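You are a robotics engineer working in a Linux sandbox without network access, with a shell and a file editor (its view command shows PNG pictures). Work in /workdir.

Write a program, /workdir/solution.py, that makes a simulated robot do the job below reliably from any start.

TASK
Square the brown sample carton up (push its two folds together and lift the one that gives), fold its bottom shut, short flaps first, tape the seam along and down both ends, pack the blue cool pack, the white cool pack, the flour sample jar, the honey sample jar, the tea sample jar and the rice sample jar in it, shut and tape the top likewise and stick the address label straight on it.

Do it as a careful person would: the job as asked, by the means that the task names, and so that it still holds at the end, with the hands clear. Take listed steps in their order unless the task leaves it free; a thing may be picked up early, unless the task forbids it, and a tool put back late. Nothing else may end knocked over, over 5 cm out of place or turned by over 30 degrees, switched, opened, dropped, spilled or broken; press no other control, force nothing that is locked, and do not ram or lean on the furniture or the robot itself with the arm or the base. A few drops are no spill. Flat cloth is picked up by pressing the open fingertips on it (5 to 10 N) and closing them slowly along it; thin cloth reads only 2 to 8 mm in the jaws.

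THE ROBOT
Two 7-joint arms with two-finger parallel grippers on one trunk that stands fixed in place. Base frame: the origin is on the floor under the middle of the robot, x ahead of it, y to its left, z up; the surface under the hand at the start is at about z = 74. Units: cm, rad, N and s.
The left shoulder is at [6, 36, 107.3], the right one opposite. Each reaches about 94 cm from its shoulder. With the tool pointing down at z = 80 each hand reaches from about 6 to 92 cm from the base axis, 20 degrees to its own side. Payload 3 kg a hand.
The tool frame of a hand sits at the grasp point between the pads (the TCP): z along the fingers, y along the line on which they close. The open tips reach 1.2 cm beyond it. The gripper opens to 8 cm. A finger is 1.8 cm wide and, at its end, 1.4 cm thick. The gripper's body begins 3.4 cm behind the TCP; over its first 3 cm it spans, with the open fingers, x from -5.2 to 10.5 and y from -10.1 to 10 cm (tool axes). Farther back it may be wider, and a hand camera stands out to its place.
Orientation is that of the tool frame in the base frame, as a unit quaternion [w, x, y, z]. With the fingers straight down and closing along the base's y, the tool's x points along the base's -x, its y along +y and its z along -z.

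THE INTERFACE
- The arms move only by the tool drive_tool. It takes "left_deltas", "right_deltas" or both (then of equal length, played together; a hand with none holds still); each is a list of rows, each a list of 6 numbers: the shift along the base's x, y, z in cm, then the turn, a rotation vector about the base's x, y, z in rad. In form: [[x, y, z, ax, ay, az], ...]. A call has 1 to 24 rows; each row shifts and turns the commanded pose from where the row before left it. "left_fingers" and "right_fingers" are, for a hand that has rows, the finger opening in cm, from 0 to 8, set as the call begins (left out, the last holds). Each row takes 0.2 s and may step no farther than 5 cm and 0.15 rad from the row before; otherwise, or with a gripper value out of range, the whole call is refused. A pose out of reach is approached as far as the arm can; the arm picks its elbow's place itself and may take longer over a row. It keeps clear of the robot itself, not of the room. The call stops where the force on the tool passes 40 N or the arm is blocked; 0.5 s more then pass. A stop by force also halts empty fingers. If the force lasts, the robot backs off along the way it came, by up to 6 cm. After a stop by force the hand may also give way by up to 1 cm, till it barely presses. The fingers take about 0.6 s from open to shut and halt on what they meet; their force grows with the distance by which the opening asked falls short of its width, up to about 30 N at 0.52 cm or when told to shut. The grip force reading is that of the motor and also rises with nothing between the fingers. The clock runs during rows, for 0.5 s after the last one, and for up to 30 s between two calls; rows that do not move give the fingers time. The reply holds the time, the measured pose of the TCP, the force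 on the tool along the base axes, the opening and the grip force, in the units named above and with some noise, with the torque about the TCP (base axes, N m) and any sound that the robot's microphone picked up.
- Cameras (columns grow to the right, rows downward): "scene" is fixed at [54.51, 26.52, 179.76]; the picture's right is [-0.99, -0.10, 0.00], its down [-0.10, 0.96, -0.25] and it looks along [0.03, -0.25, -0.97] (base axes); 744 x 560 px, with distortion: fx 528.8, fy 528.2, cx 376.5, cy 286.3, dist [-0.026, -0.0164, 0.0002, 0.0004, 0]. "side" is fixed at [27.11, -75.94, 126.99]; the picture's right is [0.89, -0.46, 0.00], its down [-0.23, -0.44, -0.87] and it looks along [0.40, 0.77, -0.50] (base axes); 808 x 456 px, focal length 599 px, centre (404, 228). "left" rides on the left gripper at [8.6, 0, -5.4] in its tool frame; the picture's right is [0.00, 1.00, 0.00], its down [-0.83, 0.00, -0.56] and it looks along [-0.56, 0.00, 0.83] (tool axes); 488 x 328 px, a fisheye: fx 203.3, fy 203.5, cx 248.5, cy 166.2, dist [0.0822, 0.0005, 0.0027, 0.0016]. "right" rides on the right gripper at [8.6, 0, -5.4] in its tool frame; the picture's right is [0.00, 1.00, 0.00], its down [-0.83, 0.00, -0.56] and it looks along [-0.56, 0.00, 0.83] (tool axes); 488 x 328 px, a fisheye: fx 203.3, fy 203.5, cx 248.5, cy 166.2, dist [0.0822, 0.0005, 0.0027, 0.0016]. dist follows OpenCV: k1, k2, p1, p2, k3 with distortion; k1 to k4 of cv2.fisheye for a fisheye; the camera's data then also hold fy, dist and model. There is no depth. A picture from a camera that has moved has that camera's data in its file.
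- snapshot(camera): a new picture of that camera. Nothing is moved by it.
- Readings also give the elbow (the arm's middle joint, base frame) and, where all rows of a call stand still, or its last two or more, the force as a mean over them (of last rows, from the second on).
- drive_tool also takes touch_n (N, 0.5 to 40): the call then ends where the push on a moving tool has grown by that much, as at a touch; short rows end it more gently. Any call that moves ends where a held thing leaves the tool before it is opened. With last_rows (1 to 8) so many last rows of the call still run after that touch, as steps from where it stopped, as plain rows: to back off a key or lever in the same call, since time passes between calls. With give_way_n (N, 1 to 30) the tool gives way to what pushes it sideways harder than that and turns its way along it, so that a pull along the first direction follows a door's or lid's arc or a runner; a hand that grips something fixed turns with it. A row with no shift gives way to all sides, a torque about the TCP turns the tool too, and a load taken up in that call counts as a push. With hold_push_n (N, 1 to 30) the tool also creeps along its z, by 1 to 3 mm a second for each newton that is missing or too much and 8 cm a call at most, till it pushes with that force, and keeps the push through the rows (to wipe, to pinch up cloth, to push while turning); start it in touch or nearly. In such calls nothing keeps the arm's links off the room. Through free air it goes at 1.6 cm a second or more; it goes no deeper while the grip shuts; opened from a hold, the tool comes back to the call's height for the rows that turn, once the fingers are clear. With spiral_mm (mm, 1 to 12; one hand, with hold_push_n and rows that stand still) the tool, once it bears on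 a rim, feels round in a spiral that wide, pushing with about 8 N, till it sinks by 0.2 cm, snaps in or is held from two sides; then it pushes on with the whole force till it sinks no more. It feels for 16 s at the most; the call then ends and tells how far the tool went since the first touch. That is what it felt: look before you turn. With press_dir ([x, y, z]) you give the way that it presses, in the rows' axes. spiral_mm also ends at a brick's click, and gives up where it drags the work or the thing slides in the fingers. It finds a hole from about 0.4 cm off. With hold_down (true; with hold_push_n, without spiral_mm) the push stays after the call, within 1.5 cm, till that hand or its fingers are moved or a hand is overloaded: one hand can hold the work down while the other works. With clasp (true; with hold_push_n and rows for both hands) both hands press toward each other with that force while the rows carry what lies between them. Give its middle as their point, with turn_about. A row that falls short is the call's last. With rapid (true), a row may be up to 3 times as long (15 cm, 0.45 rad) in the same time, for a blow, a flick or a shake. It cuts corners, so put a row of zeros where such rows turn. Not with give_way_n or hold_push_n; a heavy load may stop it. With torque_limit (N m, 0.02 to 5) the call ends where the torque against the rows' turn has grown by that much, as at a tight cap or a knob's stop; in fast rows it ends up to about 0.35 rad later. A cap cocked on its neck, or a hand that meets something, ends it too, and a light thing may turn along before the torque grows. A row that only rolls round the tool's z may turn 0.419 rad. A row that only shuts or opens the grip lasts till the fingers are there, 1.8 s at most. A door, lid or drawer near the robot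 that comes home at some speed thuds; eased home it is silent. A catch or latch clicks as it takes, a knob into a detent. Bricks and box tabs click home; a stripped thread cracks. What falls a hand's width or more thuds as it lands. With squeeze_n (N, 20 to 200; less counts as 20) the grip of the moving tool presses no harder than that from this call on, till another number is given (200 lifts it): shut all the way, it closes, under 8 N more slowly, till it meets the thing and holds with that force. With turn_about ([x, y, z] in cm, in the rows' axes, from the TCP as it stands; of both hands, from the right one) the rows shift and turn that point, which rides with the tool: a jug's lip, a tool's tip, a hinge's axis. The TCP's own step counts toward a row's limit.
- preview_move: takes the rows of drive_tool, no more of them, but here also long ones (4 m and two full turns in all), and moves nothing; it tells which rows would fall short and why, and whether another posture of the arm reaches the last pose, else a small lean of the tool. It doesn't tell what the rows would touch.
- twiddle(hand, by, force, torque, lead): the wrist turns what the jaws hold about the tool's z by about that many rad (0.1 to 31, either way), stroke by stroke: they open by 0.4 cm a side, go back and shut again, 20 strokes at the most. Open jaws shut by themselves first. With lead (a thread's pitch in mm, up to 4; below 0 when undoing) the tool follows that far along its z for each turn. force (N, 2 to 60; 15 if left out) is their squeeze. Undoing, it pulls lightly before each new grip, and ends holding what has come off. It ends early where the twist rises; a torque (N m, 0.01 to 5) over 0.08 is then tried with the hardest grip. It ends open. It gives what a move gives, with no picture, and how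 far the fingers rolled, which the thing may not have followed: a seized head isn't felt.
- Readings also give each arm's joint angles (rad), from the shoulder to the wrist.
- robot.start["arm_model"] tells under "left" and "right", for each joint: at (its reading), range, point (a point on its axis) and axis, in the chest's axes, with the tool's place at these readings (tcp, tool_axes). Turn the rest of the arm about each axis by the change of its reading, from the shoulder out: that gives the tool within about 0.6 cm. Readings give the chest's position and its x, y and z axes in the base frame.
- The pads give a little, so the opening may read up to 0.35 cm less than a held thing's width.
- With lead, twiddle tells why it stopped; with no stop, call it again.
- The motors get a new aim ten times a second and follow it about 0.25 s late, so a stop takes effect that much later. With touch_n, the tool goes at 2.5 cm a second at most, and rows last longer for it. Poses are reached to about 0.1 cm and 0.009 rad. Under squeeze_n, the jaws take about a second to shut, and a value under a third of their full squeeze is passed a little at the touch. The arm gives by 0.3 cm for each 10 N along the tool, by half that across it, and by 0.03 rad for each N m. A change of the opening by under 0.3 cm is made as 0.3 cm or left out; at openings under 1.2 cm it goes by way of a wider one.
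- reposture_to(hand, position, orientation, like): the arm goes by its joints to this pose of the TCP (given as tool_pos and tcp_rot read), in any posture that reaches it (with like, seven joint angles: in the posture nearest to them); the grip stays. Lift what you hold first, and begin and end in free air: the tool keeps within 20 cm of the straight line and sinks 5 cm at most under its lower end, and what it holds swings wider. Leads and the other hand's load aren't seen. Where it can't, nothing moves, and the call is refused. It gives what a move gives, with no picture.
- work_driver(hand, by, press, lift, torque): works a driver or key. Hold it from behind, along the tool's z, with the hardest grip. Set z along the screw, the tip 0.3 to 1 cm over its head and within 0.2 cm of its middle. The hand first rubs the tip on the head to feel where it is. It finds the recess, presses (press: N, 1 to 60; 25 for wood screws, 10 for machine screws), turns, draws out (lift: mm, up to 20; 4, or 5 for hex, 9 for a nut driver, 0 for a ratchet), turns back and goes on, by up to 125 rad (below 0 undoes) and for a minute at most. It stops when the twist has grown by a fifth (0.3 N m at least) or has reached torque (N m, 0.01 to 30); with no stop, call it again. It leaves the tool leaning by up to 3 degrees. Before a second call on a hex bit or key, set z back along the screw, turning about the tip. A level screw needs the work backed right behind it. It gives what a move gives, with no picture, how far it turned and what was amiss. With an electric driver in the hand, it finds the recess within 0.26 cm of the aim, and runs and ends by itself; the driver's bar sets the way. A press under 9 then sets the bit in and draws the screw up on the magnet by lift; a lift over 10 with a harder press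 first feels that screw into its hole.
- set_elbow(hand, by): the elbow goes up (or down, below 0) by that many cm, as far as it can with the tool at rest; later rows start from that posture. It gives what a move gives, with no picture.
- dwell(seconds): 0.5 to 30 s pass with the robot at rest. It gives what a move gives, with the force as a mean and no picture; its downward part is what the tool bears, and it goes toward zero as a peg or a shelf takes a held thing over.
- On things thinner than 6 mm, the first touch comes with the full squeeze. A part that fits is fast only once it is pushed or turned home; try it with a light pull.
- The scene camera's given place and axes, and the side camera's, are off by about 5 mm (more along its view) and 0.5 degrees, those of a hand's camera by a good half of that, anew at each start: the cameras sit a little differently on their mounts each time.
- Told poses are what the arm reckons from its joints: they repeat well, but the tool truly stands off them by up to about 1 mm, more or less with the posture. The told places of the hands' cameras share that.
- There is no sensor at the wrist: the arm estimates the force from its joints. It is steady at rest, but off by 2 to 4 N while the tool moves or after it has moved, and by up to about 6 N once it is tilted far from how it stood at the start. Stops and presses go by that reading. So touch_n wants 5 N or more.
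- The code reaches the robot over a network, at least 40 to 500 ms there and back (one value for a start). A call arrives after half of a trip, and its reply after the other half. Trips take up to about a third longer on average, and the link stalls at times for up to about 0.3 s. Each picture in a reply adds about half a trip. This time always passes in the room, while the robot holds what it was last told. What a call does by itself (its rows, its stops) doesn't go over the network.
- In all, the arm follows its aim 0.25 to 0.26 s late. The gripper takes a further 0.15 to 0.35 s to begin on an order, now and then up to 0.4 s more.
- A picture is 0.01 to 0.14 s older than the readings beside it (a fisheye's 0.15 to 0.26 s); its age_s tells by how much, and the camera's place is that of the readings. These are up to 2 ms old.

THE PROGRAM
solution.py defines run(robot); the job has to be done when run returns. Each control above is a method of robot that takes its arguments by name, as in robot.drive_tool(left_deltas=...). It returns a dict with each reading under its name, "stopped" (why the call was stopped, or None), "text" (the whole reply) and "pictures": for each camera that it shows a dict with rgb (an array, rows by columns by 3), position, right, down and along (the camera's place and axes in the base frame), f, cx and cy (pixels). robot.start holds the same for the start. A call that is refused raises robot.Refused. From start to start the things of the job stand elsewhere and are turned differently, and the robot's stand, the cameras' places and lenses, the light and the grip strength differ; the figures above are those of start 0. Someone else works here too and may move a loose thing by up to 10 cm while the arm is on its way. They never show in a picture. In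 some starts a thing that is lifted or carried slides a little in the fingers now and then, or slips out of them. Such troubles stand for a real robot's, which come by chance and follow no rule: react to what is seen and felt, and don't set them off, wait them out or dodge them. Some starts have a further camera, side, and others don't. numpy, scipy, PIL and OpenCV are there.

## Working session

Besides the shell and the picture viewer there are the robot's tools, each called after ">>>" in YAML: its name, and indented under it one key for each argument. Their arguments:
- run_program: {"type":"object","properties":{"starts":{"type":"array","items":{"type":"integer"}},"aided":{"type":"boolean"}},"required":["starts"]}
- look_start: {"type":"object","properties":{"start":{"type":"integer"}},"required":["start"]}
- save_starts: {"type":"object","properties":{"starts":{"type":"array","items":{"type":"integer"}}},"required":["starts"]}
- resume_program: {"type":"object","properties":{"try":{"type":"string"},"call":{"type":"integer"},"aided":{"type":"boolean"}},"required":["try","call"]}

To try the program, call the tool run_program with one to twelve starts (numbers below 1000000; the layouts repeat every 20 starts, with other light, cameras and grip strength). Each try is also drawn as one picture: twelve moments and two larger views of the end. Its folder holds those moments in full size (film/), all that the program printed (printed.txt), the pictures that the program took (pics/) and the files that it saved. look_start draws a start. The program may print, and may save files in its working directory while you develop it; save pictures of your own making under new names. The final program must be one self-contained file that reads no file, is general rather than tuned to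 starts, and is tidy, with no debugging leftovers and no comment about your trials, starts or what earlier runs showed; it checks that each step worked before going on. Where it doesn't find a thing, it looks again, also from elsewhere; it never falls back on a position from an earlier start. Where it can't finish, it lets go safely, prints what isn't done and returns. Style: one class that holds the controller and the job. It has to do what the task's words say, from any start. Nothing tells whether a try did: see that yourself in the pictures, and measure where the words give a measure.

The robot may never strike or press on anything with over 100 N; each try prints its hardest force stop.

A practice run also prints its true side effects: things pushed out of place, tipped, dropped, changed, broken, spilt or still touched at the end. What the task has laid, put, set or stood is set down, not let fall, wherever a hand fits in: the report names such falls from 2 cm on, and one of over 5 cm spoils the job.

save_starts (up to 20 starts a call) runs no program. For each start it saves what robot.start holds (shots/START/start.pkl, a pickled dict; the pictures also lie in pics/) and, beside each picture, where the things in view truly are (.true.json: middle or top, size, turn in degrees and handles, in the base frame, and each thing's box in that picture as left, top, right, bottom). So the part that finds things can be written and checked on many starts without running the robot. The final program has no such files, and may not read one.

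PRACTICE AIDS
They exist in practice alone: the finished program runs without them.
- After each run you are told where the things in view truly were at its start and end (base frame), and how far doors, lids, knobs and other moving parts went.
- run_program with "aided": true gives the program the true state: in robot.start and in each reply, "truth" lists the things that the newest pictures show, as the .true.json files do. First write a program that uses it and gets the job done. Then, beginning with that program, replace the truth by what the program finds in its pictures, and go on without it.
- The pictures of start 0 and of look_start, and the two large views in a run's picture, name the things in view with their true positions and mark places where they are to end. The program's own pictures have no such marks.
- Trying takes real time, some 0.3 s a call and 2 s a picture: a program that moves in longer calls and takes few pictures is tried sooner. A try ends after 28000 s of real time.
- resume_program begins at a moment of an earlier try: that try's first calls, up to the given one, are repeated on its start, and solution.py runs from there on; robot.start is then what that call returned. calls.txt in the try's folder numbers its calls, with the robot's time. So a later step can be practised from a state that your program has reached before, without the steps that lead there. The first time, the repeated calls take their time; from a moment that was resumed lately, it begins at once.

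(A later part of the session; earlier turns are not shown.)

```bash
cd /workdir/dev; cat b; wc -l src/*.py; cat src/00_head.py src/10_ctl.py
```

```text
#!/usr/bin/env python3
"""build solution.py: ./b [final] [notruth] [from=RUN:STAGE] [until=STAGE] [check=a,b] [x=extra.py]"""
import sys, glob, base64, pickle, py_compile
a = dict((x.split('=', 1) + [1])[:2] for x in sys.argv[1:])
fs = sorted(glob.glob('/workdir/dev/src/*.py')); num = lambda f: int(f.split('/')[-1][:2])
src = ''.join(open(f).read() for f in fs if num(f) < 80)
if 'final' in a: src = src.rstrip() + '\n\n\ndef run(robot):\n    Packer(robot).run()\n'
else:
    cfg = {k: a[k] for k in ('until',) if k in a}; cfg['check'] = a.get('check', '').split(',')
    if 'budget' in a: cfg['budget'] = int(a['budget'])
    if 'from' in a:
        r, st = a['from'].split(':'); d = glob.glob(f'/workdir/runs/{r}*')[0]; raw = open(f'{d}/state_{st}.pkl', 'rb').read()
        cfg['state'] = base64.b64encode(raw).decode(); print('resume', d.split('/')[-1], 'call', pickle.loads(raw).get('n', 0))
    src += f'\nCFG = {cfg!r}\n' + open('/workdir/dev/src/80_dev.py').read()
    if 'notruth' not in a: src += open('/workdir/dev/src/82_truth.py').read()
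    if 'x' in a: src += open('/workdir/dev/' + a['x']).read()
    src += open('/workdir/dev/src/89_run.py').read()
open('/workdir/solution.py', 'w').write(src); py_compile.compile('/workdir/solution.py', doraise=True)
  102 src/00_head.py
  131 src/10_ctl.py
   62 src/15_cam.py
  150 src/17_fit.py
  361 src/30_work.py
  154 src/40_pack.py
   46 src/50_label.py
   27 src/60_job.py
   79 src/80_dev.py
   16 src/82_truth.py
    2 src/89_run.py
 1130 total
"""Erects a flat carton, tapes its bottom, packs it, tapes its top and labels it. Units: cm, degrees, N."""
import cv2
import numpy as np
from scipy import ndimage, optimize
from scipy.spatial.transform import Rotation

X, Y, Z = np.eye(3)
HANDS = ('left', 'right')
TABLE = 74.0
LONG, SHORT = 12.2, 8.7         # from the carton's middle to the middle of an end wall, of a side wall
CARD, FLAP = .35, 8.6           # the card's thickness, a flap's length
BOTTOM_UP, TOP_UP = 92.9, 84.6  # height of the shut face with the carton upside down, upright
LANE, PARK = -20, -66           # y at which the carton is worked on, at which the tape gun waits
WORK, TAPE = 90, 20             # heading of the carton's long axis for packing, for taping
PACKING = (  # thing, lane, where along the carton it is set down, where its rim is then shoved to
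    ('blue cool pack', -1, 2.5, 6.7), ('white cool pack', -1, -1.75, -6.7), ('flour sample jar', 1, 2.5, 7.15),
    ('honey sample jar', 1, 2.5, 2.5), ('tea sample jar', 1, -1.7, 0), ('rice sample jar', -1, 0, 0))
TINTS = {'brown': ((.26, .01, -.27), 16), 'orange': ((.52, 0, -.52), 12), 'red': ((.7, -.32, -.38), 12),
         'yellow': ((.47, .2, -.67), 9), 'green': ((-.36, .44, -.08), 22), 'blue': ((-.3, -.02, .32), 20)}
CHART, CELL = ((14, 112), (-84, 66)), .2  # the stretch of the table top that is charted, and how finely


def vec(*values):
    return np.array(values, float)


def unit(v):
    return np.asarray(v, float) / np.linalg.norm(v)


def sin(deg):
    return np.sin(np.radians(deg))


def cos(deg):
    return np.cos(np.radians(deg))


def rot(axis, deg):
    return Rotation.from_rotvec(unit(axis) * np.radians(deg)).as_matrix()


def heading(deg):
    return vec(cos(deg), sin(deg), 0)


def bearing(v):
    return float(np.degrees(np.arctan2(v[1], v[0])))


def frame(z, x):
    """The tool's axes with the fingers along z and the camera's side toward x."""
    z = unit(z)
    x = unit(x - z * (x @ z))
    return np.column_stack([x, np.cross(z, x), z])


def leaning(side, deg, camera):
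    """The tool's axes with the fingers down and the wrist leaning toward a side."""
    return frame(-Z * cos(deg) - side * sin(deg), camera)


def block(x, y, low, high):
    """The corners of a block of these half lengths, between two heights."""
    return np.array([(i * x, j * y, z) for i in (-1, 1) for j in (-1, 1) for z in (low, high)])


def drum(radius, low, high):
    return np.array([radius * heading(angle) + z * Z for angle in range(0, 360, 20) for z in (low, high)])


def placed(points, pose):
    """The points of a shape that stands at x, y and heading."""
    return points @ np.array([heading(pose[2]), heading(pose[2] + 90), Z]) + vec(*pose[:2], 0)


LID, PACK = drum(2.3, 76.9, 78.1), block(4.25, 2.5, 75, 76.4)
THINGS = {  # how well it has to fit, the headings to try, then the convex parts with their colours
    'flat carton': (.42, range(-90, 90, 15), ('brown', block(13.6, 20.55, 74.2, 75))),
    'tape gun': (.33, range(0, 360, 10), ('red', drum(3.3, 79.8, 79.8)), ('orange', drum(5.35, 74.6, 79.5)),
                 ('red', block(6.25, 1.1, 75.2, 78.6) - (12.8, 2.83, 0))),
    'label': (.45, range(-40, 41, 20), ('white', block(3.3, 3.8, 81.5, 81.5) + 1.65 * X),
              ('black', block(5.9, 6, 74.3, 81.4) + 3.35 * X)),
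    'blue cool pack': (.47, range(0, 180, 20), ('blue', PACK)),
    'white cool pack': (.47, range(0, 180, 20), ('white', PACK)),
    'flour sample jar': (.5, [0], ('red', LID)),
    'honey sample jar': (.5, [0], ('yellow', LID)),
    'tea sample jar': (.5, [0], ('green', LID)),
    'rice sample jar': (.5, [0], ('black', LID)),
}
FEEDER = np.vstack([block(6.3, 6.3, 74, 81.5) + 3.35 * X, block(5.2, 4.1, 81.5, 81.5)])
GUN = np.vstack([drum(5.8, 74, 80), block(15.8, 1.8, 74, 80) - (3.7, 4.4, 0)])
BODIES = {'label': FEEDER, 'tape gun': GUN, 'flat carton': block(13.6, 20.55, 74, 75.2),
          **{name: drum(2.4, 74, 78.1) if 'jar' in name else block(4.25, 2.5, 74, 76.4) for name, *_ in PACKING}}
PALM = np.array([(x, y, -3.4) for x in (-2.2, 2.2) for y in np.linspace(-10.1, 10.1, 9)]  # the hand's underside
                + [(x, y, z) for x, z in ((-5.2, -4.5), (7.7, -4.9), (10.5, -4.9)) for y in (-1.8, 1.8)])


class Trouble(Exception):
    """A step did not work."""


class Packer:
    def __init__(self, robot):
        self.robot = robot
        self.now = robot.start
        self.aim = {hand: self.pose(hand) for hand in HANDS}
        self.middle, self.yaw = None, WORK
        self.level = BOTTOM_UP
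        self.places = {}
        self.edge, self.back, self.wall = 22, 112, 53
        self.work_place = self.tape_place = self.gun_home = self.gun_reach = None

    # ------------------------------------------------------------------ moving and feeling

    def pose(self, hand):
        w, x, y, z = self.now[hand + '_tcp_rot']
        return vec(*self.now[hand + '_tool_pos']), Rotation.from_quat([x, y, z, w]).as_matrix()

    def force(self, hand):
        return vec(*self.now[hand + '_force'])

    def width(self, hand):
        return self.now[hand + '_gripper_width']

    def call(self, name, **args):
        reply = getattr(self.robot, name)(**args)
        if 'left_tool_pos' in reply:
            self.now = reply
        return reply

    def move(self, left=None, right=None, step=4., turn=.14, grip=None, **options):
        """Drives the hands through equally many poses; None in a pose keeps that part. Tells whether a touch ended it."""
        paths = {hand: path for hand, path in zip(HANDS, (left, right)) if path}
        rows, ends = {hand: [] for hand in paths}, {hand: [] for hand in paths}
        last = dict(self.aim)
        for poses in zip(*paths.values()):
            legs = {}
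            for hand, (p, axes) in zip(paths, poses):
                p0, axes0 = last[hand]
                last[hand] = (p0 if p is None else p, axes0 if axes is None else axes)
                legs[hand] = (p0, axes0, last[hand][0] - p0, Rotation.from_matrix(last[hand][1] @ axes0.T).as_rotvec())
            count = max(1, *(int(np.ceil(max(np.linalg.norm(shift) / step, np.linalg.norm(spin) / turn) - 1e-6))
                             for _, _, shift, spin in legs.values()))
            for hand, (p0, axes0, shift, spin) in legs.items():
                for k in range(1, count + 1):
                    rows[hand].append((np.r_[shift, spin] / count).tolist())
                    ends[hand].append((p0 + shift * k / count,
                                       Rotation.from_rotvec(spin * k / count).as_matrix() @ axes0))
        fingers = {hand + '_fingers': float(width) for hand, width in (grip or {}).items()}
        for first in range(0, len(next(iter(rows.values()))), 24):
            reply = self.call('drive_tool', **{hand + '_deltas': rows[hand][first:first + 24] for hand in paths},
                              **fingers, **options)
            for hand in paths:
                self.aim[hand] = ends[hand][first:first + 24][-1]
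            short = 'out of reach' in reply['text'] and any(
                np.linalg.norm(self.aim[hand][0] - self.pose(hand)[0]) > .6 for hand in paths)
            if reply['stopped'] or 'out of reach' in reply['text']:
                self.aim.update({hand: self.pose(hand) for hand in paths})
            if reply['stopped'] and 'touch_n' in options and 'limit' not in reply['stopped']:
                return True
            if reply['stopped'] or short:
                raise Trouble(reply['stopped'] or 'a pose is out of reach')
        return False

    def go(self, hand, *poses, width=None, **options):
        return self.move(**{hand: poses}, grip=None if width is None else {hand: width}, **options)

    def shift(self, hand, by, **options):
        return self.go(hand, (self.aim[hand][0] + by, None), **options)

    def both(self, poses, **options):
        return self.move([pair[0] for pair in poses], [pair[1] for pair in poses], **options)

    def grip(self, hand, width, **options):
        self.go(hand, *[(None, None)] * 4, width=width, **options)
        return self.width(hand)

    def wait(self, seconds):
        self.call('dwell', seconds=seconds)

    def press(self, hand, way, newtons, reach, stiffness=45., rest=None):
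        """Moves along a way in short steps till the hand pushes that hard. Tells whether it does."""
        rest = self.force(hand) if rest is None else rest
        gone = 0
        for _ in range(int(reach / .15) + 1):
            lacking = newtons + (self.force(hand) - rest) @ way
            if lacking < 1 or gone >= reach:
                break
            step = float(np.clip(lacking / stiffness, .08, .4))
            self.go(hand, (self.aim[hand][0] + step * way, None), (None, None))
            gone += step
        return newtons + (self.force(hand) - rest) @ way < 1

    def retire(self, *hands):
        """Lifts hands clear and takes them to the side, fingers down."""
        paths = {}
        for hand in hands:
            paths[hand] = [self.rise(hand, 110), (vec(45, 36 if hand == 'left' else -42, 110), frame(-Z, -X))]
        self.move(**paths)
        for hand in hands:
            joints = self.now[hand + '_joint angles']
            if max(abs(joints[2]), abs(joints[4])) > .4:
                self.swing(hand, *self.aim[hand], like=[0, -.4, 0, 2.4, 0, 1.1, 0])

    def swing(self, hand, p, axes, like):
        """Takes a hand to a pose with the arm in a posture like the given one."""
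        reply = self.call('reposture_to', hand=hand, position=p.tolist(), like=like,
                          orientation=np.roll(Rotation.from_matrix(axes).as_quat(), 1).tolist())
        self.aim[hand] = self.pose(hand)
        if reply['stopped']:
            raise Trouble(reply['stopped'])

    def rise(self, hand, z):
        """The pose of a hand, raised to at least that height."""
        p, axes = self.aim[hand]
        return vec(p[0], p[1], max(p[2], z)), axes

    # ------------------------------------------------------------------ the carton's frame

    @property
    def along(self):
        """The carton's long axis, toward its left or far end."""
        return heading(self.yaw)

    @property
    def across(self):
        """The carton's short axis, toward its near or left side."""
        return heading(self.yaw + 90)

    def at(self, along, across, z):
        return vec(*self.middle[:2], z) + along * self.along + across * self.across
```

```bash
cd /workdir/dev; cat src/15_cam.py src/17_fit.py
```

```text
    # ------------------------------------------------------------------ seeing

    @staticmethod
    def pixels(picture, points):
        """Where points of the base frame lie in a picture; nan behind the camera."""
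        offset = points - np.asarray(picture['position'])
        x, y, z = (offset @ np.asarray(picture[axis]) for axis in ('right', 'down', 'along'))
        k = picture.get('dist', np.zeros(5))
        if picture.get('model') == 'fisheye':
            radius = np.hypot(x, y) + 1e-9
            angle = np.arctan2(radius, z)
            gain = angle * np.polyval([*k[3::-1], 1], angle ** 2) / radius
            u, v = x * gain, y * gain
        else:
            z = np.where(z > 1, z, np.nan)
            x, y = x / z, y / z
            square = np.where(x * x + y * y < 1.2, x * x + y * y, np.nan)
            gain = np.polyval([k[4], k[1], k[0], 1], square)
            u = x * gain + 2 * k[2] * x * y + k[3] * (square + 2 * x * x)
            v = y * gain + 2 * k[3] * x * y + k[2] * (square + 2 * y * y)
        return picture['f'] * u + picture['cx'], picture.get('fy', picture['f']) * v + picture['cy']

    def chart(self, picture):
        """The picture as it falls on the table top, with colours relative to the top's own.

        The chart's rows run along x and its columns along y.
        """
        x, y = np.meshgrid(*(np.arange(low, high, CELL) for low, high in CHART), indexing='ij')
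        u, v = (np.nan_to_num(p, nan=-9).astype(np.float32)
                for p in self.pixels(picture, np.dstack([x, y, np.full_like(x, TABLE)])))
        rows, columns = picture['rgb'].shape[:2]
        seen = (u > 1) & (u < columns - 2) & (v > 1) & (v < rows - 2)
        if picture.get('model') == 'fisheye':
            seen &= (v < .66 * rows) & (np.hypot(u - columns / 2, v - rows / 2) < .47 * columns)
        rgb = cv2.GaussianBlur(cv2.remap(picture['rgb'], u, v, cv2.INTER_CUBIC).astype(np.float32), (0, 0), .8) + 2
        light = rgb.mean(axis=2)
        tint = rgb / light[..., None]
        grey = seen & (np.abs(tint - 1).max(axis=2) < .16) & (light > 50) & (x > self.edge) & (y > -75) & (y < 48)
        if grey.sum() < 500:
            raise Trouble('the table is not in view')
        own = np.median(tint[grey], axis=0)
        grey = seen & (np.abs(tint - own).max(axis=2) < .05) & (light > .7 * np.median(light[grey]))
        coarse = np.where(grey, light, np.nan)[::10, ::10]
        nearest = ndimage.distance_transform_edt(np.isnan(coarse), return_distances=False, return_indices=True)
        ground = ndimage.gaussian_filter(ndimage.median_filter(coarse[tuple(nearest)], 11), 1.5)
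        rgb /= own * cv2.resize(ground, light.shape[::-1])[..., None]
        return {'eye': np.asarray(picture['position']), 'rgb': rgb, 'seen': seen}

    @staticmethod
    def cells(chart, points):
        """Where points of the base frame lie in a chart, as rows and columns."""
        eye = chart['eye']
        fallen = eye + (points - eye) * ((eye[2] - TABLE) / (eye[2] - points[..., 2]))[..., None]
        return (fallen[..., :2] - np.array(CHART)[:, 0]) / CELL

    @staticmethod
    def place(chart, cell, z):
        """The point at that height which lies at a row and column of a chart."""
        eye = chart['eye']
        fallen = vec(*(np.asarray(cell) * CELL + np.array(CHART)[:, 0]), TABLE)
        return eye + (fallen - eye) * (eye[2] - z) / (eye[2] - TABLE)


    @staticmethod
    def likeness(chart, colour):
        """How much each cell of a chart has that colour, from 0 to 1."""
        light = chart['rgb'].mean(axis=2)
        tint = chart['rgb'] / light[..., None] - 1
        strength = np.linalg.norm(tint, axis=2)
        if colour == 'white':
            like = np.clip((light - 1.02) / .2, 0, 1) * np.clip((.3 - strength) / .1, 0, 1)
        elif colour == 'black':
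            like = np.clip((.85 - light) / .35, 0, 1) * np.clip((.4 - strength) / .15, 0, 1)
        else:
            own, spread = vec(*TINTS[colour][0]), TINTS[colour][1]
            share = tint @ unit(own)
            off = np.degrees(np.arccos(np.clip(share / (strength + 1e-6), -1, 1)))
            like = np.clip(1.5 * share / np.linalg.norm(own) - .3, 0, 1) * np.clip(2 - off / spread, 0, 1)
        return np.where(chart['seen'], like, 0).astype(np.float32)

    def contrast(self, chart, like, corners, margin):
        """How well the outline of a convex body parts a colour from its surroundings, at most 1."""
        hull = cv2.convexHull(self.cells(chart, corners).astype(np.float32))[:, 0].astype(float)
        hull = np.vstack([hull, hull[:1]])
        sides = np.diff(hull, axis=0)
        lengths = np.linalg.norm(sides, axis=1) + 1e-9
        run = np.r_[0, np.cumsum(lengths)]
        marks = (np.arange(96) + .5) / 96 * run[-1]
        side = np.searchsorted(run, marks) - 1
        way = sides[side] / lengths[side, None]
        edge, outward = hull[side] + way * (marks - run[side])[:, None], way[:, ::-1] * (1, -1) * margin / CELL
        inner, outer, *seen = (ndimage.map_coordinates(layer, (edge + k * outward).T, order=1)
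                               for layer, k in ((like, -1), (like, 1), (chart['seen'], -2), (chart['seen'], 2)))
        seen = seen[0] & seen[1]
        return float(((inner - outer) * seen).sum() / max(seen.sum(), 60))

    def fit(self, chart, parts, guesses, margin=.4):
        """Finds, from guesses on, the x, y and heading at which convex parts fit their likenesses best, and how well."""
        def misfit(pose, stage):
            return -np.mean([self.contrast(chart, layers[stage], placed(corners, pose), widths[stage])
                             for layers, corners in blurred])

        size = max(np.linalg.norm(corners[:, :2], axis=1).max() for _, corners in parts)
        widths = max(2 * margin, size / 12), margin
        blurred = [([cv2.GaussianBlur(like, (0, 0), blur / CELL) for blur in (.75 * widths[0], margin / 2)], corners)
                   for like, corners in parts]
        found = []
        for pose in sorted(guesses, key=lambda guess: misfit(guess, 0))[:4]:
            for stage, width in enumerate(widths):
                simplex = pose + np.vstack([0 * X, np.diag([width, width, np.degrees(width / size)])])
                best = optimize.minimize(misfit, pose, (stage,), 'Nelder-Mead', options={
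                    'initial_simplex': simplex, 'xatol': .02, 'fatol': 1e-3, 'maxfev': 150})
                pose = best.x
            found.append((-best.fun, pose))
        return max(found, key=lambda pair: pair[0], default=(0, None))

    def patches(self, chart, like, part):
        """The middles of the most marked patches of a colour that are about as large as a part."""
        small, radius = like[::2, ::2], np.ptp(part[:, :2], axis=0).mean() / 2
        inner, outer = (cv2.GaussianBlur(small, (0, 0), k * radius / CELL / 2) for k in (.5, 1.1))
        relief = inner - outer
        peaks = np.argwhere((relief == ndimage.maximum_filter(relief, int(radius / CELL / 2))) & (relief > .06))
        peaks = peaks[np.argsort(-relief[tuple(peaks.T)])[:6]]
        return [self.place(chart, 2 * peak, part[:, 2].mean()) for peak in peaks]

    def blank(self, chart, like, corners):
        hull = cv2.convexHull(np.round(self.cells(chart, corners)[:, ::-1]).astype(np.int32))
        cv2.fillConvexPoly(like, hull, 0)

    def sight(self, chart, name):
        """How well a thing shows in a chart, and its x, y and heading."""
        _, headings, *parts = THINGS[name]
        parts = [(self.likeness(chart, colour), corners) for colour, corners in parts]
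        like, corners = parts[0]
        for other in {'label', 'tape gun'} & set(self.places) - {name}:
            self.blank(chart, like, placed(BODIES[other], self.places[other]))
        if self.middle is not None:
            self.blank(chart, like, self.carton_body())
        guesses = [vec(*(p - placed(corners.mean(axis=0), (0, 0, yaw)))[:2], yaw)
                   for p in self.patches(chart, like, corners) if self.edge - 1 < p[0] < 95 for yaw in headings]
        return self.fit(chart, parts, guesses)

    def look(self, camera):
        return self.chart(self.call('snapshot', camera=camera)['pictures'][camera])

    def view(self, hand, x, y, z=112):
        """The chart from a hand that is taken there."""
        self.go(hand, self.rise(hand, min(z, 108)), (vec(x, y, z), frame(-Z, -X)), (None, None), (None, None), width=8)
        return self.look(hand)

    def spot(self, name, *charts):
        """Notes where a thing is, if one of the charts shows it. Tells whether one does."""
        score, place = max((self.sight(chart, name) for chart in charts), key=lambda pair: pair[0])
        self.note('spot', name, round(score, 2), place)
        if score > THINGS[name][0]:
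            self.places[name] = place
        return score > THINGS[name][0]

    def search(self, name):
        """Looks for a thing all over the table, from one place after another."""
        for hand, x, y in (('left', 40, 25), ('left', 62, 30), ('left', 58, 5), ('right', 40, -35), ('right', 62, -45)):
            if self.spot(name, self.view(hand, x, y)):
                return
            self.retire(hand)
        if not self.spot(name, self.look('scene')):
            raise Trouble(f'the {name} was not found')

    def find(self, name, hand, height):
        """Where a thing is now, seen from close by."""
        for _ in range(4):
            x, y, _ = self.places[name]
            if not self.spot(name, self.view(hand, max(x - 4, 32), float(np.clip(y, -64, 38)), height)):
                self.search(name)
            elif np.linalg.norm(self.places[name][:2] - (x, y)) < 4:
                return self.places[name]
        raise Trouble(f'the {name} is not seen well from close by')

    def measure_table(self, charts):
        """Finds the table's near edge, the wall at its left and the foot of whatever stands at its back."""
        x, y = (np.arange(low, high, CELL) for low, high in CHART)
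        edges, walls, feet = [(.06, self.edge)], [(.06, self.wall)], [self.back]
        for chart in charts:
            rgb = cv2.GaussianBlur(chart['rgb'], (0, 0), 2)
            seen = ndimage.binary_erosion(chart['seen'], iterations=8)
            steps = [np.linalg.norm(np.roll(rgb, 3, axis) - np.roll(rgb, -3, axis), axis=2) for axis in (0, 1)]
            edges += [(np.percentile(steps[0][row, seen[row]], 30), x[row]) for row in np.flatnonzero(x < 55)
                      if seen[row].sum() > 250]
            walls += [(np.percentile(steps[1][rows, column], 30), y[column]) for column in np.flatnonzero(y > 48)
                      if (rows := seen[:, column] & (x > 48)).sum() > 100]
            warm = ((rgb[..., 0] - rgb[..., 2]) / rgb.mean(axis=2) > .06).astype(np.float32) * seen
            for name, body in (('flat carton', block(15.5, 22.5, 74, 75)), ('tape gun', GUN), ('label', FEEDER)):
                self.blank(chart, warm, placed(body, self.places[name]))
            warm = cv2.erode(warm, np.ones((10, 25), np.uint8))[:, (y > -32) & (y < -2)].any(axis=1)
            feet += list(x[warm & (x > self.places['flat carton'][0])][:1] - 1)
        self.edge, self.wall, self.back = max(edges)[1], max(walls)[1], min(feet)

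    def survey(self):
        """Finds all things, and the places where there is room to work."""
        self.retire(*HANDS)
        charts = []
        for x in (36, 58):
            self.both([[(vec(x, y, 112), None) for y in (26, -30)]] * 3, grip={'left': 8, 'right': 8})
            charts += [self.look(hand) for hand in HANDS]
        for name in THINGS:
            if not self.spot(name, *charts):
                self.search(name)
        self.measure_table(charts)
        self.note('table', self.edge, self.wall, self.back)
        self.work_place = vec(min(max(54, self.edge + 10), self.back - 12), LANE, TABLE)
        self.tape_place = vec(min(max(57, self.edge + 13), self.back - 17.5), LANE, TABLE)
        self.retire('left')
```

```bash
cd /workdir/dev; cat src/30_work.py
```

```text
    # ------------------------------------------------------------------ squaring up and turning over

    @staticmethod
    def stop_at(p, left, lean=6):
        """The pose in which the sides of the left fingers stand at a point of the left fold."""
        axes = leaning(left, lean, left)
        return p - axes @ vec(-.9, 0, 1.2), axes

    def clear_fold(self):
        """Slides the flat carton to the right till there is room for the hand at its left fold. Tells its place."""
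        for _ in range(3):
            x, y, yaw = self.find('flat carton', 'right', 112)
            left, bodies = heading(yaw + 90), self.obstacles(but='flat carton')
            hand = self.underside(*self.stop_at(vec(x, y, TABLE + .4) + 21.9 * left, left), 4)
            shift = max((-gone * Y for gone in (0, *np.arange(3., 15))),
                        key=lambda shift: min(self.room(hand + shift, bodies), 1.2 + .6 * shift.any()) + shift[1] / 50
                        - .6 * shift.any())
            self.note('fold', self.room(hand, bodies), shift)
            if not shift.any():
                break
            self.go('right', (vec(x, y, 100), frame(-Z, -heading(yaw))))
            self.drag('right', vec(x, y, 75.1), shift, 8)
            self.places['flat carton'] = self.places['flat carton'] + shift
        return self.places.pop('flat carton')

    def square_up(self):
        """Pushes the two folds together, lifts the right one and bends the tube past square, so that it rests square."""
        x, y, yaw = self.clear_fold()
        axis, left = heading(yaw), heading(yaw + 90)
        fold = vec(x, y, TABLE) + 20.55 * left

        def stop(p, lean=6):
            return self.stop_at(p, left, lean)

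        def lifter(p):
            axes = leaning(-left, 7, -axis)
            return p - axes @ vec(0, -4, 1.2), axes

        def squeeze():
            return (self.force('left') - self.force('right')) @ left / 2 - rest

        def corner(angle):
            return -(23.7 + 17 * cos(angle) + .4 * sin(angle)) * left + 17 * sin(angle) * Z

        near, far = fold + 1.3 * left + .38 * Z, fold - 42.5 * left + .85 * Z
        self.both([(stop(near + 22 * Z), lifter(far + 22 * Z)), (stop(near + 3 * Z), lifter(far + 3 * Z))],
                  grip={'left': 4, 'right': 8})
        self.both([(stop(near), lifter(far))], step=1)
        rest = 0
        rest = squeeze()
        near, far = near - .8 * left, far + .8 * left
        self.both([(stop(near), lifter(far))], step=.3)
        for _ in range(14):
            near, far = near - .1 * left, far + .1 * left
            self.both([(stop(near), lifter(far))] * 2)
            if squeeze() > 5:
                break
        else:
            raise Trouble('the two folds were not felt')
        far = far + 3 * Z + .15 * left
        self.both([(stop(near), lifter(far))], step=.6)
        for _ in range(4):
            far = far + .2 * left
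            self.both([(stop(near), lifter(far))] * 2)
            if squeeze() > 28:
                raise Trouble('the fold does not give')
        path = []
        for angle in range(20, 81, 5):
            foot = near - (.1 + np.interp(angle, [30, 75], [0, 12])) * left + np.interp(angle, [20, 35], [0, 1.2]) * Z
            path.append((stop(foot, np.interp(angle, [40, 75], [6, 28])), lifter(foot + corner(angle))))
        self.both(path, step=2)
        angle, edge = 82., foot + corner(82) - Z
        self.both([(stop(foot - .4 * Z, 28), lifter(edge))], step=.5)
        if not self.press('right', -Z, 12, 2.5, rest=0 * Z):
            raise Trouble('the tube did not open')
        edge = edge + self.aim['right'][0] - lifter(edge)[0]
        base = edge[2] + .35 - 17 * sin(angle)
        self.shift('left', left, step=.25)
        clear = self.aim['left'][0]
        self.go('left', (clear + 8 * Z, None), (clear + 16 * left + 25 * Z, leaning(left, 0, left)))

        def swing(start, end):
            return 17 * ((cos(start) - cos(end)) * left + (sin(end) - sin(start)) * Z)

        for _ in range(16):
            ahead = min(angle + 4, 135)
            outward = sin(angle) * Z - cos(angle) * left
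            surplus = self.force('right') @ outward - np.interp(angle, [95, 125], [13, 6])
            edge = edge + swing(angle, ahead) + np.clip(surplus / 60, -.15, .3) * outward
            self.go('right', lifter(edge), lifter(edge))
            angle = ahead
            if angle > 115:
                p, axes = self.pose('right')
                height = (p + axes @ vec(0, -4, 1.2))[2] - base + .35 * cos(angle)
                angle = 180 - np.degrees(np.arcsin(min(1, height / 17)))
            if angle > 134:
                break
        self.wait(16)
        back = [lifter(edge + swing(angle, to) + .6 * Z) for to in np.linspace(angle, 100, 7)]
        self.go('right', *back, (back[-1][0] + 6 * Z - 3 * left, None), step=2)
        self.middle, self.yaw = foot - 12.5 * left, bearing(left)

    def roll_over(self, axis, half, centre, size, grasp, roll, to, yaw=0.):
        """Clasps the carton between the fingertips of both hands and sets it down turned by a right angle.

        It is clasped along the axis at the grasp point; size is its half length across that axis and its half height.
        """
        def hands(point, gap, angle, swivel=0.):
            pair = []
            for outward in (axis, -axis):
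                axes = rot(Z, swivel) @ rot(axis, angle) @ leaning(outward, 80, Z)
                pair.append((point + rot(Z, swivel) @ outward * gap - axes @ vec(.9, 0, 1.2), axes))
            return pair

        def squeeze():
            return (self.force('left') - self.force('right')) @ axis / 2

        high = vec(*grasp[:2], max(grasp[2] + 6, min(self.aim[hand][0][2] for hand in HANDS)))
        self.both([hands(high, half + 5, roll), hands(grasp, half + 3, roll)], grip={'left': 3, 'right': 3})
        rest, gap = squeeze(), half + .2
        self.both([hands(grasp, gap, roll)], step=.8)
        for _ in range(6):
            gap -= .22
            self.both([hands(grasp, gap, roll)] * 2)
            if squeeze() - rest > 6.5:
                break
        else:
            raise Trouble('the carton was not felt between the hands')
        path = []
        for part in np.linspace(0, 1, 10):
            middle = centre + part * (to - centre)
            middle[2] = TABLE + size[0] * sin(90 * part) + size[1] * cos(90 * part) + 1.2
            point = middle + rot(Z, yaw * part) @ rot(axis, 90 * part) @ (grasp - centre)
            path.append(hands(point, gap, roll + 90 * part, yaw * part))
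        self.both(path, step=2)
        point = point - 1.1 * Z
        self.both([hands(point, gap, roll + 90, yaw)] * 2, step=.4)
        self.both([hands(point, gap + 1, roll + 90, yaw), hands(point, gap + 4, roll + 90, yaw)], step=1)
        self.middle, self.yaw = to, self.yaw + yaw

    def stand_up(self):
        """Stands the tube on its top flaps."""
        self.roll_over(self.along, LONG + CARD / 2, self.at(0, 0, TABLE + 8.85), (13.6, 8.85),
                       self.at(0, 3, TABLE + 15), -45, self.work_place, WORK - self.yaw)
        self.move(*[[(self.aim[hand][0] + 18 * Z, None)] for hand in HANDS])

    def turn_upright(self):
        """Rolls the carton over an end onto its taped bottom."""
        half, middle = SHORT + CARD / 2, self.middle
        self.roll_over(self.across, half, self.at(0, 0, TABLE + 9.45), (12.4, 9.45), self.at(-4, 0, 90), -45, middle)
        self.roll_over(self.across, half, self.at(0, 0, TABLE + 12.4), (9.45, 12.4), self.at(.5, 0, 92.5), -90, middle)
        self.move(*[[(self.aim[hand][0] + 20 * Z, None)] for hand in HANDS])
        self.level = TOP_UP

    def swivel(self, to, yaw):
        """Takes the open carton by a long flap and slides it to another place and heading."""
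        def holding(height):
            return self.at(0, -SHORT, self.level + height), frame(-Z, -self.along)

        self.go('right', self.rise('right', self.level + 16), holding(16), width=5)
        self.go('right', holding(6.6), step=2)
        if not .1 < self.grip('right', 0) < .8:
            raise Trouble('the long flap is not in the fingers')
        start, first, path = self.middle, self.yaw, []
        for part in np.linspace(0, 1, 10):
            self.middle, self.yaw = start + part * (to - start), first + part * (yaw - first)
            path.append(holding(6.65))
        self.go('right', *path, turn=.08, step=1.5)
        self.grip('right', 5)
        self.go('right', holding(16))

    # ------------------------------------------------------------------ folding

    def on_flap(self, hinge, outward, angle, radius, lean, camera, width=8.):
        """The pose in which the inner finger of an open hand lies on a flap that is folded in by that angle."""
        flap, normal = Z * cos(angle) - outward * sin(angle), outward * cos(angle) + Z * sin(angle)
        axes = leaning(outward, lean, camera)
        tip = hinge + radius * flap + normal * (CARD / 2 + .7 * abs(cos(lean + angle)))
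        return tip - axes @ vec(0, -(width / 2 + .7) * np.sign(axes[:, 1] @ outward), 1.2), axes

    def fold_short_flaps(self, depth):
        """Bends both short flaps well past level, since they spring back."""
        def hands(angle, off=0., up=0.):
            lean = np.interp(angle, [45, 100, 150], [35, 15, 8])
            return [self.on_flap(self.at(end * (LONG + off), -2.7, self.level - .6 + up), end * self.along,
                                 angle, 4.2, lean, self.across) for end in (1, -1)]

        self.both([hands(0, 8, 14), hands(0, 6), hands(0, 1.5)], grip={'left': 8, 'right': 8})
        self.both([hands(angle) for angle in np.linspace(0, depth, 20)], step=1)
        self.wait(11)
        self.both([hands(angle) for angle in np.linspace(depth, 60, 6)] + [hands(50, 5, 3), hands(50, 6, 14)], step=2)

    def on_long_flap(self, side, along, angle, off=0., up=0., radius=5., lean=40.):
        hinge = self.at(along, side * (SHORT + off), self.level - .2 + up)
        return self.on_flap(hinge, side * self.across, angle, radius, lean, -self.along)

    def fold_long_flaps(self):
        """Folds both long flaps at once, so that their pushes cancel. They spring back part of the way."""
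        def hands(angle, off=0., up=0.):
            return [self.on_long_flap(side, 0, angle, off, up) for side in (1, -1)]

        self.both([hands(0, 7, 14), hands(0, 5), hands(0, 1.5)], grip={'left': 8, 'right': 8})
        self.both([hands(angle) for angle in np.linspace(0, 94, 19)], step=1.2)
        self.wait(3)
        self.both([hands(70), hands(50), hands(45, 2, 2), hands(45, 8, 10)], step=2)

    def trap_short_flaps(self):
        """Brings the near long flap over the short ones while the right hand holds these down.

        The contents keep them from being bent far enough to rest level. The left hand turns the flap by its end, since
        a push would slide the carton.
        """
        axes = leaning(-self.across, 14, self.across)

        def holder(across, height):
            return self.at(0, across, self.level + height) - axes @ vec(0, 0, 1.2), axes

        def pincher(angle, off=0., up=0.):
            turn = rot(self.along, angle)
            return self.at(10.5 + off, SHORT, self.level - .2 + up) + 6.8 * turn @ Z, turn @ leaning(self.along, 80, Z)

        self.both([(pincher(0, 10, 10), holder(-1.2, 16)), (pincher(0, 5), holder(-1.2, 5))], grip={'left': 4, 'right': 8})
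        self.both([(pincher(0, 3), holder(-2.2, 3.3)), (pincher(0), holder(-2.2, -.6))], step=1)
        if not .1 < self.grip('left', 0) < .8:
            raise Trouble('the long flap is not in the fingers')
        self.go('left', *[pincher(angle) for angle in np.linspace(4, 70, 18)])
        self.go('right', holder(-2.6, 3), holder(-4, 10), holder(-4, 18))
        self.wait(8)
        self.go('left', *[pincher(angle) for angle in range(62, 37, -6)])
        self.grip('left', 2.5)
        self.go('left', pincher(38, 6), pincher(20, 10, 14), step=2)

    def fold_top_flaps(self):
        """Folds the near long flap on and holds the carton by it while the far one is folded."""
        def near(angle, off=0., up=0.):
            return self.on_long_flap(1, 0, angle, off, up)

        def far(angle, off=0., up=0.):
            return self.on_long_flap(-1, 0, angle, off, up, np.interp(angle, [45, 80], [7, 5]))

        self.both([(near(20, 7, 14), far(0, 7, 14)), (near(20, 4), far(0, 5)), (near(20), far(0, 2))],
                  grip={'left': 8, 'right': 8})
        rest = self.force('left')
        self.go('left', *[near(angle) for angle in range(25, 91, 5)], (None, None), step=1.2)
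        if not self.press('left', -Z, 22, 1.2, rest=rest):
            raise Trouble('the near long flap is not under the left hand')
        self.go('right', *[far(angle) for angle in range(0, 96, 5)], step=1.2)
        self.wait(3)
        self.both([(near(*pose), far(*pose)) for pose in ((70,), (50,), (45, 2, 2), (45, 8, 10))], step=2)

    def hold_seam(self):
        """The left hand presses both long flaps down at the near end, a finger on each."""
        axes = leaning(-self.along, 9, -self.along)

        def holder(height):
            return self.at(-8.8, 0, self.level + height) - axes @ vec(.9, 0, 1.2), axes

        self.go('left', holder(12), holder(7), (None, None), width=6)
        rest = self.force('left')
        self.go('left', holder(.1), (None, None), step=.8)
        if not self.press('left', -Z, 19, 1.2, rest=rest):
            raise Trouble('the long flaps are not under the left hand')

    # ------------------------------------------------------------------ taping

    @staticmethod
    def on_handle(place):
        """The pose in which the tape gun is held where it lies."""
        return placed(vec(-8.3, -2.83, 76.9), place), frame(-Z, -heading(place[2]))

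    def take_gun(self, lift):
        for _ in range(4):
            p, axes = self.on_handle(self.find('tape gun', 'right', 100))
            self.gun_home = self.places['tape gun'] if self.gun_home is None else self.gun_home
            self.gun_reach = 18.76
            self.go('right', (p + 20 * Z, axes), (p + 5 * Z, axes), width=6)
            if self.go('right', (p, axes), step=.5, touch_n=12) or not 1.8 < self.grip('right', 0) < 2.5:
                self.grip('right', 6)
                continue
            try:
                self.shift('right', 3 * Z, step=1)
                self.shift('right', (lift - 3) * Z, step=3)
                return
            except Trouble:
                pass
        raise Trouble('the tape gun is not in the fingers')

    def put_gun(self, place):
        p, axes = self.on_handle(place)
        self.go('right', (vec(*p[:2], min(self.aim['right'][0][2], 107)), axes), (p + 3 * Z, axes), step=3, turn=.1)
        self.go('right', (p + .1 * Z, axes), step=.7)
        self.grip('right', 6)
        self.shift('right', 25 * Z)
        self.places['tape gun'] = place

    def park_gun(self):
        """Lays the tape gun far to the right, out of the way of the hand."""
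        self.put_gun(vec(float(np.clip(self.gun_home[0], self.edge + 18, 68)), PARK + 2.83, 0))

    def gun_at(self, along, height, pitch):
        """The pose that puts the gun's roller there on the seam's plane, with the handle raised by that angle."""
        nose = cos(pitch) * self.along - sin(pitch) * Z
        back = sin(pitch) * self.along + cos(pitch) * Z
        return self.at(along, 0, self.level + height) - self.gun_reach * nose + 3.08 * back, frame(np.cross(back, nose), -nose)

    def roll_on(self, along, height, pitch, way, newtons, stiffness, rest):
        """Feels for the carton with the roller, from that place on. Tells how far it went."""
        start = self.gun_at(along, height, pitch)
        self.go('right', start, (None, None), (None, None), step=.6)
        if not self.press('right', way, newtons, 3, stiffness, rest):
            raise Trouble('the roller does not meet the carton')
        return (self.aim['right'][0] - start[0]) @ way

    def tape_seam(self):
        """Rolls the tape up the far end, along the seam and down the near end, and cuts it there."""
        end = LONG + CARD / 2
        _, upright = self.gun_at(0, 0, 86)
        aside = self.gun_at(6, 4, 86)[0] - 18 * self.across
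        self.go('right', (aside, upright), self.gun_at(end + 3.5, 4, 86), self.gun_at(end + 3.5, -5.5, 86),
                step=3, turn=.1)
        self.go('right', self.gun_at(end + 2.5, -5.5, 86), (None, None), (None, None), step=.5)
        rest = self.force('right')
        far = end + 2.2 - self.roll_on(end + 2.2, -5.5, 86, -self.along, 6, 12, rest)
        self.go('right', self.gun_at(far, 0, 86), self.gun_at(far, .8, 86), self.gun_at(far - .4, 1.3, 86), step=.6)
        top = 1.3 - self.roll_on(far - 1.2, 1.3, 86, -Z, 10, 35, rest)
        self.note('far', far - end, 'top', top)
        self.go('right', self.gun_at(far - 4, top, 88), self.gun_at(far - 8.5, top, 88), step=.6)
        self.hold_side()
        self.gun_reach += top - .87
        near = far - 2 * end - .55
        for along, height, pitch in ((0, .75, 70), (-6, .55, 52), (near + 1, .4, 40), (near - .7, .4, 40)):
            self.go('right', self.gun_at(along, height, pitch), step=1, turn=.06)
        self.go('right', self.gun_at(near - 1.7, .3, 40), self.gun_at(near - 1.7, -.8, 40), (None, None), (None, None), step=.4)
        rest = self.force('right')
        wall = near - 1.5 + self.roll_on(near - 1.5, -.8, 40, self.along, 5.5, 12, rest)
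        self.note('near', wall - near)
        for height in (-2.5, -4, -5.5):
            self.go('right', self.gun_at(wall, height, 40), step=.6)
        for pitch in (48, 52, 56, 60):
            self.go('right', self.gun_at(wall, -5.5, pitch), turn=.04)
            if 'snap' in self.now['text']:
                break
        else:
            raise Trouble('the tape was not cut')
        self.go('right', self.gun_at(near - 4, -5, pitch), self.gun_at(near - 4, 5, pitch), step=1.5)
        self.shift('right', -18 * self.across + 6 * self.along)
        self.shift('left', 3 * Z, step=1.5)

    def hold_side(self):
        """The tape now holds the flaps; the left hand makes way for the gun and holds the carton by its edge."""
        axes = leaning(self.across, 12, self.across)

        def holder(along, across, height):
            return self.at(along, across, self.level + height) - axes @ vec(.9, 0, 1.2), axes

        self.shift('left', 2 * Z, step=.7)
        self.go('left', (self.aim['left'][0] + 6 * self.across, None), holder(-7, 11, 2), holder(0, 8.3, 2),
                holder(0, 8.3, .5), (None, None), width=8, step=3)
        if not self.press('left', -Z, 15, 1.5):
            raise Trouble('the carton is not under the left hand')
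```

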